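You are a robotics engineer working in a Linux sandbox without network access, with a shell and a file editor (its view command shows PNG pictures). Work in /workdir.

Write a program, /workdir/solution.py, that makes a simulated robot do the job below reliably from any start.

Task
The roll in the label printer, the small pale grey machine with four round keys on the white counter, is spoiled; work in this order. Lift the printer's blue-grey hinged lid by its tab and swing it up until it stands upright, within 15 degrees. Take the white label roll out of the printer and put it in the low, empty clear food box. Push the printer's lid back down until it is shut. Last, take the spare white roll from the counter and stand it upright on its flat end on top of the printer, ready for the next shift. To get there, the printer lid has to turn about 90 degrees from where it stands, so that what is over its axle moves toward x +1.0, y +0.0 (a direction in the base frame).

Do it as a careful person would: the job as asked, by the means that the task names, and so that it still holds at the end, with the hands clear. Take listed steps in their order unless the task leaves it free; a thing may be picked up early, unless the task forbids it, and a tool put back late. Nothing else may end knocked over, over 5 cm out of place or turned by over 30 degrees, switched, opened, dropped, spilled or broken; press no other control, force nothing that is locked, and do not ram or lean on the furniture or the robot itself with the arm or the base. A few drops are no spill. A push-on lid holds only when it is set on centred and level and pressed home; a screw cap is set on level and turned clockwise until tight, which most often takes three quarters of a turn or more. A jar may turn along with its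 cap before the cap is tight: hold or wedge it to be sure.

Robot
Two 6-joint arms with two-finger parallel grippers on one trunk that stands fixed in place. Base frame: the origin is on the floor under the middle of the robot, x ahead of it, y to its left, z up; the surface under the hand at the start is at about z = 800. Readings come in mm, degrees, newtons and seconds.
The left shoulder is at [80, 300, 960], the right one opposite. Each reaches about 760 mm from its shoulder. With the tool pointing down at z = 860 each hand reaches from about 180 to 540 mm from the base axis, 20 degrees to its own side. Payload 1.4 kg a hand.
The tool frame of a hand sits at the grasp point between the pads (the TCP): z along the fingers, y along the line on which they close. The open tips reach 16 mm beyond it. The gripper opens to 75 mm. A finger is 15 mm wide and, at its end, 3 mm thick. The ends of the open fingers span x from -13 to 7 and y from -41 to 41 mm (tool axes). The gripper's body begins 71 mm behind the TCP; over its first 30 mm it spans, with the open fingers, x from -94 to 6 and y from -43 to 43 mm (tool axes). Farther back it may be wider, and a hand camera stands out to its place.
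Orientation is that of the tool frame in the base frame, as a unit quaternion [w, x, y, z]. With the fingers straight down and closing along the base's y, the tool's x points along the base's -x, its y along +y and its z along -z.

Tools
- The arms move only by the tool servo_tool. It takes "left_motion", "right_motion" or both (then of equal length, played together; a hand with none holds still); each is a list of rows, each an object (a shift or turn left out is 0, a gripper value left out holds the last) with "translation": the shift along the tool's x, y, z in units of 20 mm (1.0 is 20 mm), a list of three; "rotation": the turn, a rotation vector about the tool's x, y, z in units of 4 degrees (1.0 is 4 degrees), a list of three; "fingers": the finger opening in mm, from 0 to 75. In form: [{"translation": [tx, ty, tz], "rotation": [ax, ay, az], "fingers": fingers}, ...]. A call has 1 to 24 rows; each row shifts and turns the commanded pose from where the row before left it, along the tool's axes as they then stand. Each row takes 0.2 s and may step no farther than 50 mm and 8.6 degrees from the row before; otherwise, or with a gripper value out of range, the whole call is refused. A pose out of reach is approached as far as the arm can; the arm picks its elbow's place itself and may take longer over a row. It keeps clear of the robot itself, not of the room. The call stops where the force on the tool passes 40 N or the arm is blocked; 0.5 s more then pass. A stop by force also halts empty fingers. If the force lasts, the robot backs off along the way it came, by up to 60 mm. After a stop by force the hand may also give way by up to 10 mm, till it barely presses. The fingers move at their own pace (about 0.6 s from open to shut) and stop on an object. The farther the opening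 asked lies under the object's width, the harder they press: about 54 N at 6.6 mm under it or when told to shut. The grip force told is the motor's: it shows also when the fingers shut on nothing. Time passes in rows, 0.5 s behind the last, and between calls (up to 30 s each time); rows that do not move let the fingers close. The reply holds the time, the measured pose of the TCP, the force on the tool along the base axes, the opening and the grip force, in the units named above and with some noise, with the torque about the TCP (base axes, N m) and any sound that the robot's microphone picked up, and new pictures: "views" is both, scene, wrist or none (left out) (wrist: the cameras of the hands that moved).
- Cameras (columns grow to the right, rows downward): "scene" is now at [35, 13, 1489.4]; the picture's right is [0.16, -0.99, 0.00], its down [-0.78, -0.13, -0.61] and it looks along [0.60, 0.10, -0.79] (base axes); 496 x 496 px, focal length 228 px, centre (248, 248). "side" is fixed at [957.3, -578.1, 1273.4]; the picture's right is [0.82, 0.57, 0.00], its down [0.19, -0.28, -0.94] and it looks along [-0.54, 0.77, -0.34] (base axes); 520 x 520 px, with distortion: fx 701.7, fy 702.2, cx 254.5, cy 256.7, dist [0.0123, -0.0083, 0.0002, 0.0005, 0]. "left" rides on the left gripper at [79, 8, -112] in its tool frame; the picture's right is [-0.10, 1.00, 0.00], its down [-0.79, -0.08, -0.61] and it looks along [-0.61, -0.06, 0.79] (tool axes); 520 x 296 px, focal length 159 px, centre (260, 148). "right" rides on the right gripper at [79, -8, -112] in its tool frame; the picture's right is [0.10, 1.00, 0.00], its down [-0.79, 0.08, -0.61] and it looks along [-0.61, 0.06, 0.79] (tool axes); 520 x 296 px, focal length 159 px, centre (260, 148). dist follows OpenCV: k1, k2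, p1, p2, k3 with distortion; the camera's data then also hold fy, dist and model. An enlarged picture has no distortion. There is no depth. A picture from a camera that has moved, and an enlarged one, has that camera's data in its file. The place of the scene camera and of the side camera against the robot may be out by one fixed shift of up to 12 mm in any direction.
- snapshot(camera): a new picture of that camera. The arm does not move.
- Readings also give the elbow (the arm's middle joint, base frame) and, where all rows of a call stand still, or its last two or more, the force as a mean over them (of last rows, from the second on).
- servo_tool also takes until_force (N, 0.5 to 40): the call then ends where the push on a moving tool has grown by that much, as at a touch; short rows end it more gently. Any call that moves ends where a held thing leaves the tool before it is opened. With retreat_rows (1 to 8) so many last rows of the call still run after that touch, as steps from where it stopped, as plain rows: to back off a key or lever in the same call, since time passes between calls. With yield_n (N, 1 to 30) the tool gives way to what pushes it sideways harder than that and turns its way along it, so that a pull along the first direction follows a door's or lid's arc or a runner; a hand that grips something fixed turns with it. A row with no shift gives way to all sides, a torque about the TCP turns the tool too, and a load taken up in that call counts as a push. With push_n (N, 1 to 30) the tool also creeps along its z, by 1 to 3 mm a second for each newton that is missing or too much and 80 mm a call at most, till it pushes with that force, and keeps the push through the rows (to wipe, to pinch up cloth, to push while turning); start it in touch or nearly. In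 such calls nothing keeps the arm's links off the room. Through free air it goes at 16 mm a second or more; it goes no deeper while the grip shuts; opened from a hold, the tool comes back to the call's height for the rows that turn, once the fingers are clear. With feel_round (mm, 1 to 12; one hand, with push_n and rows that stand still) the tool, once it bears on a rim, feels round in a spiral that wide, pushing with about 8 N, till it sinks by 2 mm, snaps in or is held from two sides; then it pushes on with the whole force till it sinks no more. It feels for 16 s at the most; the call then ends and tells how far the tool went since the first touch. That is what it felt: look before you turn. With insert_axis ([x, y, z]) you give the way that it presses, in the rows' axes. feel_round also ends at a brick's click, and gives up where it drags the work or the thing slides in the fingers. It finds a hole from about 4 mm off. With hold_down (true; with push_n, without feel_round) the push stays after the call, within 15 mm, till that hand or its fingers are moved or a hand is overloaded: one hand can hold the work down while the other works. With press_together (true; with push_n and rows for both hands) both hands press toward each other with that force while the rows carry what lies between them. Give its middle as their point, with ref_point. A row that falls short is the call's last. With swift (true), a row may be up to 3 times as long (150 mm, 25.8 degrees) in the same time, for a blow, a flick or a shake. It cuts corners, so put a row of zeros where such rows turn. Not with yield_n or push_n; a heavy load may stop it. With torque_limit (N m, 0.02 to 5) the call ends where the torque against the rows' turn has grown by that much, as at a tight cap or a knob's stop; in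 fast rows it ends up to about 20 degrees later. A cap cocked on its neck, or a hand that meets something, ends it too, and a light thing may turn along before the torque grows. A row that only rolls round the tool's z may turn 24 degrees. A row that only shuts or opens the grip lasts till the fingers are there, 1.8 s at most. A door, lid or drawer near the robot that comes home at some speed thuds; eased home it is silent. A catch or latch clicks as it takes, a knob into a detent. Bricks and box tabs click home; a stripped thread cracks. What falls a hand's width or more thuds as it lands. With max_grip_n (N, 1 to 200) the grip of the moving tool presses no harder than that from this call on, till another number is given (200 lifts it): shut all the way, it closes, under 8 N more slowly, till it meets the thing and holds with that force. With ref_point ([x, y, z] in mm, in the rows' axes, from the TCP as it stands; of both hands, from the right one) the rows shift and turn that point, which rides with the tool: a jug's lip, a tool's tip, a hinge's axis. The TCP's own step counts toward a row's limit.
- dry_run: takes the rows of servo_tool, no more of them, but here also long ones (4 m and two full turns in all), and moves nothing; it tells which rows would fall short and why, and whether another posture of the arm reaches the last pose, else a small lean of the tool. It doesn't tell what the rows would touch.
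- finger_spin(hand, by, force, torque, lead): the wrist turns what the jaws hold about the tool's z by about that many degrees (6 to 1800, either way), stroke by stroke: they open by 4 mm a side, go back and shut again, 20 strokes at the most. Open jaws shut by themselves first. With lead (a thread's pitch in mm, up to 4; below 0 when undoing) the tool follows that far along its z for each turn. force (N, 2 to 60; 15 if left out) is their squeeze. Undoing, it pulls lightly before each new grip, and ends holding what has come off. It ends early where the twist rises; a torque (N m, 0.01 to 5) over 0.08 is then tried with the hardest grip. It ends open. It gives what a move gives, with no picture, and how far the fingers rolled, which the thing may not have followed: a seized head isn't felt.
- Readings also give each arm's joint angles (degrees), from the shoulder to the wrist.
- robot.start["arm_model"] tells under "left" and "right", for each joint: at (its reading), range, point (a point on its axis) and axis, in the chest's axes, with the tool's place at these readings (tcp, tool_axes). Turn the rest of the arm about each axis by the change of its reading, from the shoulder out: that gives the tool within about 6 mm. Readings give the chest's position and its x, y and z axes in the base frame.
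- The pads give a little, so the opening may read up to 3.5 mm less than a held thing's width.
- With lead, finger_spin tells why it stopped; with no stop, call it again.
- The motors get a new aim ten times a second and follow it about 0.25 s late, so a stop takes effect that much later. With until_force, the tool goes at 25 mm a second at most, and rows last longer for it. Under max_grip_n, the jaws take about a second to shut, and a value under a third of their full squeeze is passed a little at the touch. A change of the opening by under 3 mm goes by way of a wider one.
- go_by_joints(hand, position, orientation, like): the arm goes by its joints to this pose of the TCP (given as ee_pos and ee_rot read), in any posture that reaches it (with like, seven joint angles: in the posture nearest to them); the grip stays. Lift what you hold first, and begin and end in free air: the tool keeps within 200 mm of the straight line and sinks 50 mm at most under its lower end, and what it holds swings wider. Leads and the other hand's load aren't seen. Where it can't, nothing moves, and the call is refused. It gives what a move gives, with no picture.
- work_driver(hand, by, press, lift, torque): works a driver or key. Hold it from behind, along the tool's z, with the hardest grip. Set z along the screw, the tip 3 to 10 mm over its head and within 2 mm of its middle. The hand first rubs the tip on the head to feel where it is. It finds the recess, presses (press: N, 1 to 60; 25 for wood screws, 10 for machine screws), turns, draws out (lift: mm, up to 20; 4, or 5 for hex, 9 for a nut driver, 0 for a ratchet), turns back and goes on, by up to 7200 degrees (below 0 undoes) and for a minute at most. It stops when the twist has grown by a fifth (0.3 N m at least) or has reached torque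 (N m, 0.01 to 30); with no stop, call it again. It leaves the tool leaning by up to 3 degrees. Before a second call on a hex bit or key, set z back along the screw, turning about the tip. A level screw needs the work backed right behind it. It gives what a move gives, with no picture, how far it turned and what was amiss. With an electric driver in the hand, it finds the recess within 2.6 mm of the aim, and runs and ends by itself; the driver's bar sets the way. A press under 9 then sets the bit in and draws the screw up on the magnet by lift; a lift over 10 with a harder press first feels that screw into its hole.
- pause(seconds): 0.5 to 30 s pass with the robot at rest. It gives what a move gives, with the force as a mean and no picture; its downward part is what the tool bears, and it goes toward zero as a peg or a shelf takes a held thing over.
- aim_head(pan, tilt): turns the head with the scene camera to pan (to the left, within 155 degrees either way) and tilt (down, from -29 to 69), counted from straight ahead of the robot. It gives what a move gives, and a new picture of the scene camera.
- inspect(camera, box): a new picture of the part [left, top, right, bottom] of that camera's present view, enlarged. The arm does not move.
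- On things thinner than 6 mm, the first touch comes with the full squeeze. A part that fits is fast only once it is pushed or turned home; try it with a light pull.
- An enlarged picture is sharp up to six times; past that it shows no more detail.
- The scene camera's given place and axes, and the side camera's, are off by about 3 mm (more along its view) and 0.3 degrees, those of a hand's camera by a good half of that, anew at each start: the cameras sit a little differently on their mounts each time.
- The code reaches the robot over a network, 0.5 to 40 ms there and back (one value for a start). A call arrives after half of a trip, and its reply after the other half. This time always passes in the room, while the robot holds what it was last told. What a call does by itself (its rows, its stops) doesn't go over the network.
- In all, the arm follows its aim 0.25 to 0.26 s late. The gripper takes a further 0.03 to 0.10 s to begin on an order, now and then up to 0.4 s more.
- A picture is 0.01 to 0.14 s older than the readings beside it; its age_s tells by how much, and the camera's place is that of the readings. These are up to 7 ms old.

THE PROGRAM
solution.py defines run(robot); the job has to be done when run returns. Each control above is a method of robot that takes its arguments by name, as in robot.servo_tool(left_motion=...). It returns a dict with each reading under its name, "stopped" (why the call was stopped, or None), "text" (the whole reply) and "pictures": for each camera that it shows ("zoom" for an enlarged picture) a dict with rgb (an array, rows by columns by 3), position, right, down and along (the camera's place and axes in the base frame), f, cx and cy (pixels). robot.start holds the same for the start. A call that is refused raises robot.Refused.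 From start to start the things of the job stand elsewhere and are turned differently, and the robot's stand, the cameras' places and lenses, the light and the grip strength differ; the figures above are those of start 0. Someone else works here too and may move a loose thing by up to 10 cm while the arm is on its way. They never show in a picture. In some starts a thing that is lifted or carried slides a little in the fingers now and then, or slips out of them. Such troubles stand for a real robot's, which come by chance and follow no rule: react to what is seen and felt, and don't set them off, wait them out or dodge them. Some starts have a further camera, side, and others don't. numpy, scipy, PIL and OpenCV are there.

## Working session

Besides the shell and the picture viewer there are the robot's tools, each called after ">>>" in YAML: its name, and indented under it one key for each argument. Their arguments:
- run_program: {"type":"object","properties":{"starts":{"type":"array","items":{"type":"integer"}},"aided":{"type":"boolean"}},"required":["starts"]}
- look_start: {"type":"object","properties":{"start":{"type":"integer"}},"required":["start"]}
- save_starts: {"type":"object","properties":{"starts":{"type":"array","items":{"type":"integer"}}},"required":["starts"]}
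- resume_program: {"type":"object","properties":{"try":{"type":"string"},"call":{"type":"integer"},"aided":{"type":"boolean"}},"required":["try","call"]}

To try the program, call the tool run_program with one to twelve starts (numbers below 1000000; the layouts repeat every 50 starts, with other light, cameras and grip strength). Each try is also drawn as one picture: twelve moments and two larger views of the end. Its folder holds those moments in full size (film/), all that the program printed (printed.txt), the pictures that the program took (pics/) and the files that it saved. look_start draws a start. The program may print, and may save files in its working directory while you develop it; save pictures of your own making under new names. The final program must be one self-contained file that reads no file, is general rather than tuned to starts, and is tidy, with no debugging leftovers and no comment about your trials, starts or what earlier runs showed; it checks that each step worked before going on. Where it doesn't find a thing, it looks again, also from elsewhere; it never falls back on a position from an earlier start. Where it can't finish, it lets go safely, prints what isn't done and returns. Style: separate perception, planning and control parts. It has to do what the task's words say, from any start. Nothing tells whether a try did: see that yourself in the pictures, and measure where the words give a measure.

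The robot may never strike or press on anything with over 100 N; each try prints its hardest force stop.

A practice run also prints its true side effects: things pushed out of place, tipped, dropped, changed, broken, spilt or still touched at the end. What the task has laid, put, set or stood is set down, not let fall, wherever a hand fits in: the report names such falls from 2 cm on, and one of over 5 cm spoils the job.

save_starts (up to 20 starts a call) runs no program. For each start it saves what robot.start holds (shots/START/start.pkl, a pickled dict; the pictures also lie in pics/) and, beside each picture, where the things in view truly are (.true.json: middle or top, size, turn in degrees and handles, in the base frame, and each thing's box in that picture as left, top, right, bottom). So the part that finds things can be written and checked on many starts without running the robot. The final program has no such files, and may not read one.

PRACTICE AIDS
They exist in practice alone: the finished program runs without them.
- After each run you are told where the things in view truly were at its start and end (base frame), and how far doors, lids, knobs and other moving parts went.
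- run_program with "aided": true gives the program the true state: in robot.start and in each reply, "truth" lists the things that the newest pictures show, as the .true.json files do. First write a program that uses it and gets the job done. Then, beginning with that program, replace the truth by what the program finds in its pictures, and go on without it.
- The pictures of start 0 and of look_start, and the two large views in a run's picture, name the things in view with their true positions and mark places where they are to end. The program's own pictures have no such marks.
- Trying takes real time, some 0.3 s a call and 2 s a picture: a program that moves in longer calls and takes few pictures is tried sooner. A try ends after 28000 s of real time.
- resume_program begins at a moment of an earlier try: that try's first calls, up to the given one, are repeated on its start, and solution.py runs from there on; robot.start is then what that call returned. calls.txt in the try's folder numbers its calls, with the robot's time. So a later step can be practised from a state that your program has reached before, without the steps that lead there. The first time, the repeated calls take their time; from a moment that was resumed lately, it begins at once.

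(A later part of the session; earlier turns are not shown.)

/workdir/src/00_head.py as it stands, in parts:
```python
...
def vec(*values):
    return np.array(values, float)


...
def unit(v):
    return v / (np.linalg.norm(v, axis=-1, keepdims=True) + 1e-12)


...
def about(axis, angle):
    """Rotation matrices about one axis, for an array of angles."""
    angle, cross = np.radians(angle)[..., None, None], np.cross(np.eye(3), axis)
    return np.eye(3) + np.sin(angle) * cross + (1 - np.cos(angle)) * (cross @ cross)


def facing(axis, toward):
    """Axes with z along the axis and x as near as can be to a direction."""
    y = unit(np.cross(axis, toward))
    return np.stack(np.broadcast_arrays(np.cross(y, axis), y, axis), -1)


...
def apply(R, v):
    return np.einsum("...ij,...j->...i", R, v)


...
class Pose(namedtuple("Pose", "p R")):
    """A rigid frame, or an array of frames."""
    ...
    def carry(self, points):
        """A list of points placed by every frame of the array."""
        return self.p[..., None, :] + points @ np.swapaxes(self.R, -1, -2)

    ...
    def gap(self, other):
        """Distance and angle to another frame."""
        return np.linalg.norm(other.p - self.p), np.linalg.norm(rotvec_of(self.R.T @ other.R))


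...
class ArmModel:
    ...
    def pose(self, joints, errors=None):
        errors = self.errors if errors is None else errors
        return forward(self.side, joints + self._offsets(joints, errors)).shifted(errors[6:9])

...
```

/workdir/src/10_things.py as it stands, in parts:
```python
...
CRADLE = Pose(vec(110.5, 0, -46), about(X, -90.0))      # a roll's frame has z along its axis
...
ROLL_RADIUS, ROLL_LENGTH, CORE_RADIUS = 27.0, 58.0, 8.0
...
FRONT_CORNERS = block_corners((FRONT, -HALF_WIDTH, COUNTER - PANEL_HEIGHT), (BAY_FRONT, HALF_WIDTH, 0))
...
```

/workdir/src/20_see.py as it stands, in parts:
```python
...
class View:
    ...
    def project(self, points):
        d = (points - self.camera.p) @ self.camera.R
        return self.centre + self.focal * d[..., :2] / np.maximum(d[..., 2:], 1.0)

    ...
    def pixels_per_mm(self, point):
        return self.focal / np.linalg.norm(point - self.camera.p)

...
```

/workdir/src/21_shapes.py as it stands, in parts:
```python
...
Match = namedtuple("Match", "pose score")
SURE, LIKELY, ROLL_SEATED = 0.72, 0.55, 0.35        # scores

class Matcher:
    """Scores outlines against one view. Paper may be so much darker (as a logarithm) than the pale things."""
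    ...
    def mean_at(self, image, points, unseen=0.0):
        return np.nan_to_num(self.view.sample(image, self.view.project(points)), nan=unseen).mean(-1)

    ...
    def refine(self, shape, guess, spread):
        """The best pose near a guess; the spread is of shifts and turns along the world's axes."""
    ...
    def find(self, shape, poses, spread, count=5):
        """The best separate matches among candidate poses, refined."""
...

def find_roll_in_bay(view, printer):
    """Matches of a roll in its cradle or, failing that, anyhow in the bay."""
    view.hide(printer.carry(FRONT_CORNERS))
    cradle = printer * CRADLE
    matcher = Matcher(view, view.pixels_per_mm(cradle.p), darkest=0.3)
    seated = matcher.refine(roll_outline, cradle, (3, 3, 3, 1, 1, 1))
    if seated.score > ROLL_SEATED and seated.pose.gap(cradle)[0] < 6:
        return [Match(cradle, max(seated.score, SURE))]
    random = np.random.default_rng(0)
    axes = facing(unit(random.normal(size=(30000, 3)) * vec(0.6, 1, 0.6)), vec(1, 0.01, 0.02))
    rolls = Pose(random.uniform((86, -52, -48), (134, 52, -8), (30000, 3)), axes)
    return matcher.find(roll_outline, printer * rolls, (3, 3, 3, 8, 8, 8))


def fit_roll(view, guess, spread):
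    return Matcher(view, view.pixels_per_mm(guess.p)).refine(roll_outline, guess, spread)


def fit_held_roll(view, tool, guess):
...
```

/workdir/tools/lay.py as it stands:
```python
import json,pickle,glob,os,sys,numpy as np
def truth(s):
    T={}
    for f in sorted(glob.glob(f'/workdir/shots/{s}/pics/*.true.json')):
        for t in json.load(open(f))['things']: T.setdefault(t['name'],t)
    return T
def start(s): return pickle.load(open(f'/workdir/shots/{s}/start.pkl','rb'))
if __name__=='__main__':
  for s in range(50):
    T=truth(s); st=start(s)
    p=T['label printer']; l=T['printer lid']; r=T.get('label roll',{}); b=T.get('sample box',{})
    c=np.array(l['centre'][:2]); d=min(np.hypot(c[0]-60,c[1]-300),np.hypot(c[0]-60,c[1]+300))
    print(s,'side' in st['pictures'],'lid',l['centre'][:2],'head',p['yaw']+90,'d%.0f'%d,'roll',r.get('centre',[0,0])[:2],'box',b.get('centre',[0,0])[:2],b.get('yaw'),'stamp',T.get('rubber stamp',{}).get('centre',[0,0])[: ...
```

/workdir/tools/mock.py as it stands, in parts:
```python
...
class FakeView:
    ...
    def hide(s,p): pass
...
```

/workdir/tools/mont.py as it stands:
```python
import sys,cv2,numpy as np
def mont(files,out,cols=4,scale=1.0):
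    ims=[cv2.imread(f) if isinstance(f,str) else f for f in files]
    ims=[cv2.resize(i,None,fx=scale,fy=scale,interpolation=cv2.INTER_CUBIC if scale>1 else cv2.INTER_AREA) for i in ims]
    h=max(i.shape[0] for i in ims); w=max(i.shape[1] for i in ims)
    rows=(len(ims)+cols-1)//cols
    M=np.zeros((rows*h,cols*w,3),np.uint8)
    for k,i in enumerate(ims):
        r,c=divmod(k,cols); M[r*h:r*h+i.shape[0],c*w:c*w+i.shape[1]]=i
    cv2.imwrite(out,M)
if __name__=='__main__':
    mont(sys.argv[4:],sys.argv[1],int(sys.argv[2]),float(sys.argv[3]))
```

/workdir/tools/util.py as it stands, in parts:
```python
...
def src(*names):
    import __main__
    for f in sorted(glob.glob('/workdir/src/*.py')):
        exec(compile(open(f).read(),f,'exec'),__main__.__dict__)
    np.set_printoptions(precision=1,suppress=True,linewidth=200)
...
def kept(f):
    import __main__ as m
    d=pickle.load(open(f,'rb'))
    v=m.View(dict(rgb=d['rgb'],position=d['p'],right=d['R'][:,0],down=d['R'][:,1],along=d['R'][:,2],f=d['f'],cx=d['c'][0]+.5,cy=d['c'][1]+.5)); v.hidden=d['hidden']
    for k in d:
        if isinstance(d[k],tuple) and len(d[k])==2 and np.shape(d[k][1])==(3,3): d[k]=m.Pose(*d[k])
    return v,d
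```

```bash
cd /workdir; python3 - <<'E'
p='src/21_shapes.py'; s=open(p).read()
old=s[s.index('def find_roll_in_bay'):s.index('def fit_roll')]
s=s.replace(old,'''def find_roll_in_bay(view, printer):
    """Matches of a roll in its dark cradle or, failing that, anyhow in the bay."""
    view.hide(printer.carry(FRONT_CORNERS))
    cradle = printer * CRADLE
    matcher = Matcher(view, view.pixels_per_mm(cradle.p), darkest=0.3)
    normals = apply(printer.R @ about(Y, np.arange(-50, 51, 10.0)), Z)
    normals = normals[normals @ unit(view.camera.p - cradle.p) > 0.5]
    crown = cradle.p + ROLL_RADIUS * normals[:, None] + np.linspace(-25, 25, 9)[:, None] * cradle.R[:, 2]
    if (matcher.mean_at(matcher.unlike_paper, crown.reshape(-1, 3)) < 0.05
            and matcher.refine(roll_outline, cradle, (3, 3, 3, 1, 1, 1)).pose.gap(cradle)[0] < 5):
        return [Match(cradle, 1.0)]
    random = np.random.default_rng(0)
    axes = facing(unit(random.normal(size=(30000, 3)) * vec(0.6, 1, 0.6)), X)
    rolls = printer * Pose(random.uniform((86, -52, -48), (134, 52, -8), (30000, 3)), axes)
    return [Match(pose, score + 0.1) for pose, score in matcher.find(roll_outline, rolls, (3, 3, 3, 8, 8, 8))]


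''')
s=s.replace("SURE, LIKELY, ROLL_SEATED = 0.72, 0.55, 0.35        # scores","SURE, LIKELY = 0.72, 0.53           # scores")
open(p,'w').write(s)
E
cat > /tmp/v6.py <<'E'
exec(open('/workdir/tools/util.py').read()); src()
import sys
for f in sorted(glob.glob('/workdir/runs/01[34]*/v*.pkl')):
    v,d=kept(f)
    if 'tool' not in d and 'P' in d and any(t['name']=='printer lid' and t['now']>70 for t in d['truth']):
        printer=d['P']; cradle = printer * CRADLE
        q=v.project(cradle.p)
        if q.min()<90 or q.max()>400: continue
        inb=any(t['name']=='label roll' and abs(t['centre'][2]-839)<4 for t in d['truth'])
        view=v;view.hide(printer.carry(FRONT_CORNERS))
        matcher = Matcher(view, view.pixels_per_mm(cradle.p), darkest=0.3)
        normals = apply(printer.R @ about(Y, np.arange(-50, 51, 10.0)), Z)
        normals = normals[normals @ unit(view.camera.p - cradle.p) > 0.5]
        crown = cradle.p + ROLL_RADIUS * normals[:, None] + np.linspace(-25, 25, 9)[:, None] * cradle.R[:, 2]
        print(inb,'%.2f'%matcher.mean_at(matcher.unlike_paper, crown.reshape(-1, 3)),'%.1f'%matcher.refine(roll_outline, cradle, (3, 3, 3, 1, 1, 1)).pose.gap(cradle)[0],f[14:-4])
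E
python3 /tmp/v6.py | sort | awk '{printf "%s | ", $0; if (NR%4==0) print ""}'
```

```text
False 0.78 6.9 014_start3/v098 | False 0.78 6.9 014_start3/v129 | False 0.79 6.9 014_start3/v157 | False 0.79 7.0 014_start3/v095 | 
False 0.80 10.2 014_start7/v149 | False 0.80 7.1 014_start3/v126 | False 0.80 9.7 014_start7/v168 | False 0.82 7.4 014_start3/v130 | 
False 0.82 7.7 014_start3/v099 | False 0.83 11.3 014_start7/v169 | False 0.84 10.8 014_start7/v150 | False 0.84 11.0 014_start7/v146 | 
False 0.84 7.5 014_start22/v113 | False 0.85 9.1 014_start7/v165 | False 0.87 6.4 014_start3/v132 | False 0.87 6.6 014_start3/v101 | 
False 0.88 6.2 014_start13/v127 | False 0.88 6.4 014_start17/v105 | False 0.90 4.1 014_start17/v099 | False 0.90 4.1 014_start17/v102 | 
False 0.90 4.1 014_start17/v132 | False 0.90 7.1 014_start82/v124 | False 0.91 10.5 014_start7/v107 | False 0.91 10.9 014_start7/v098 | 
False 0.91 6.2 014_start17/v103 | False 0.91 9.3 014_start7/v126 | False 0.91 9.9 014_start7/v082 | False 0.93 10.1 014_start7/v099 | 
False 0.93 10.5 014_start7/v108 | False 0.93 9.7 014_start7/v127 | False 0.93 9.8 014_start7/v083 | False 0.94 10.7 014_start7/v079 | 
False 0.94 11.2 014_start7/v123 | False 0.94 9.6 014_start7/v104 | False 0.94 9.7 014_start7/v095 | True 0.00 0.9 014_start13/v094 | 
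True 0.00 1.4 014_start17/v072 | True 0.00 1.6 014_start22/v062 | True 0.00 1.9 014_start22/v081 | True 0.00 1.9 014_start82/v092 | 
True 0.00 2.1 013_start9/v039 | True 0.00 2.5 013_start3/v069 | True 0.00 2.5 014_start3/v068 | True 0.00 2.7 014_start17/v073 | 
True 0.10 3.5 014_start7/v050 | 
```

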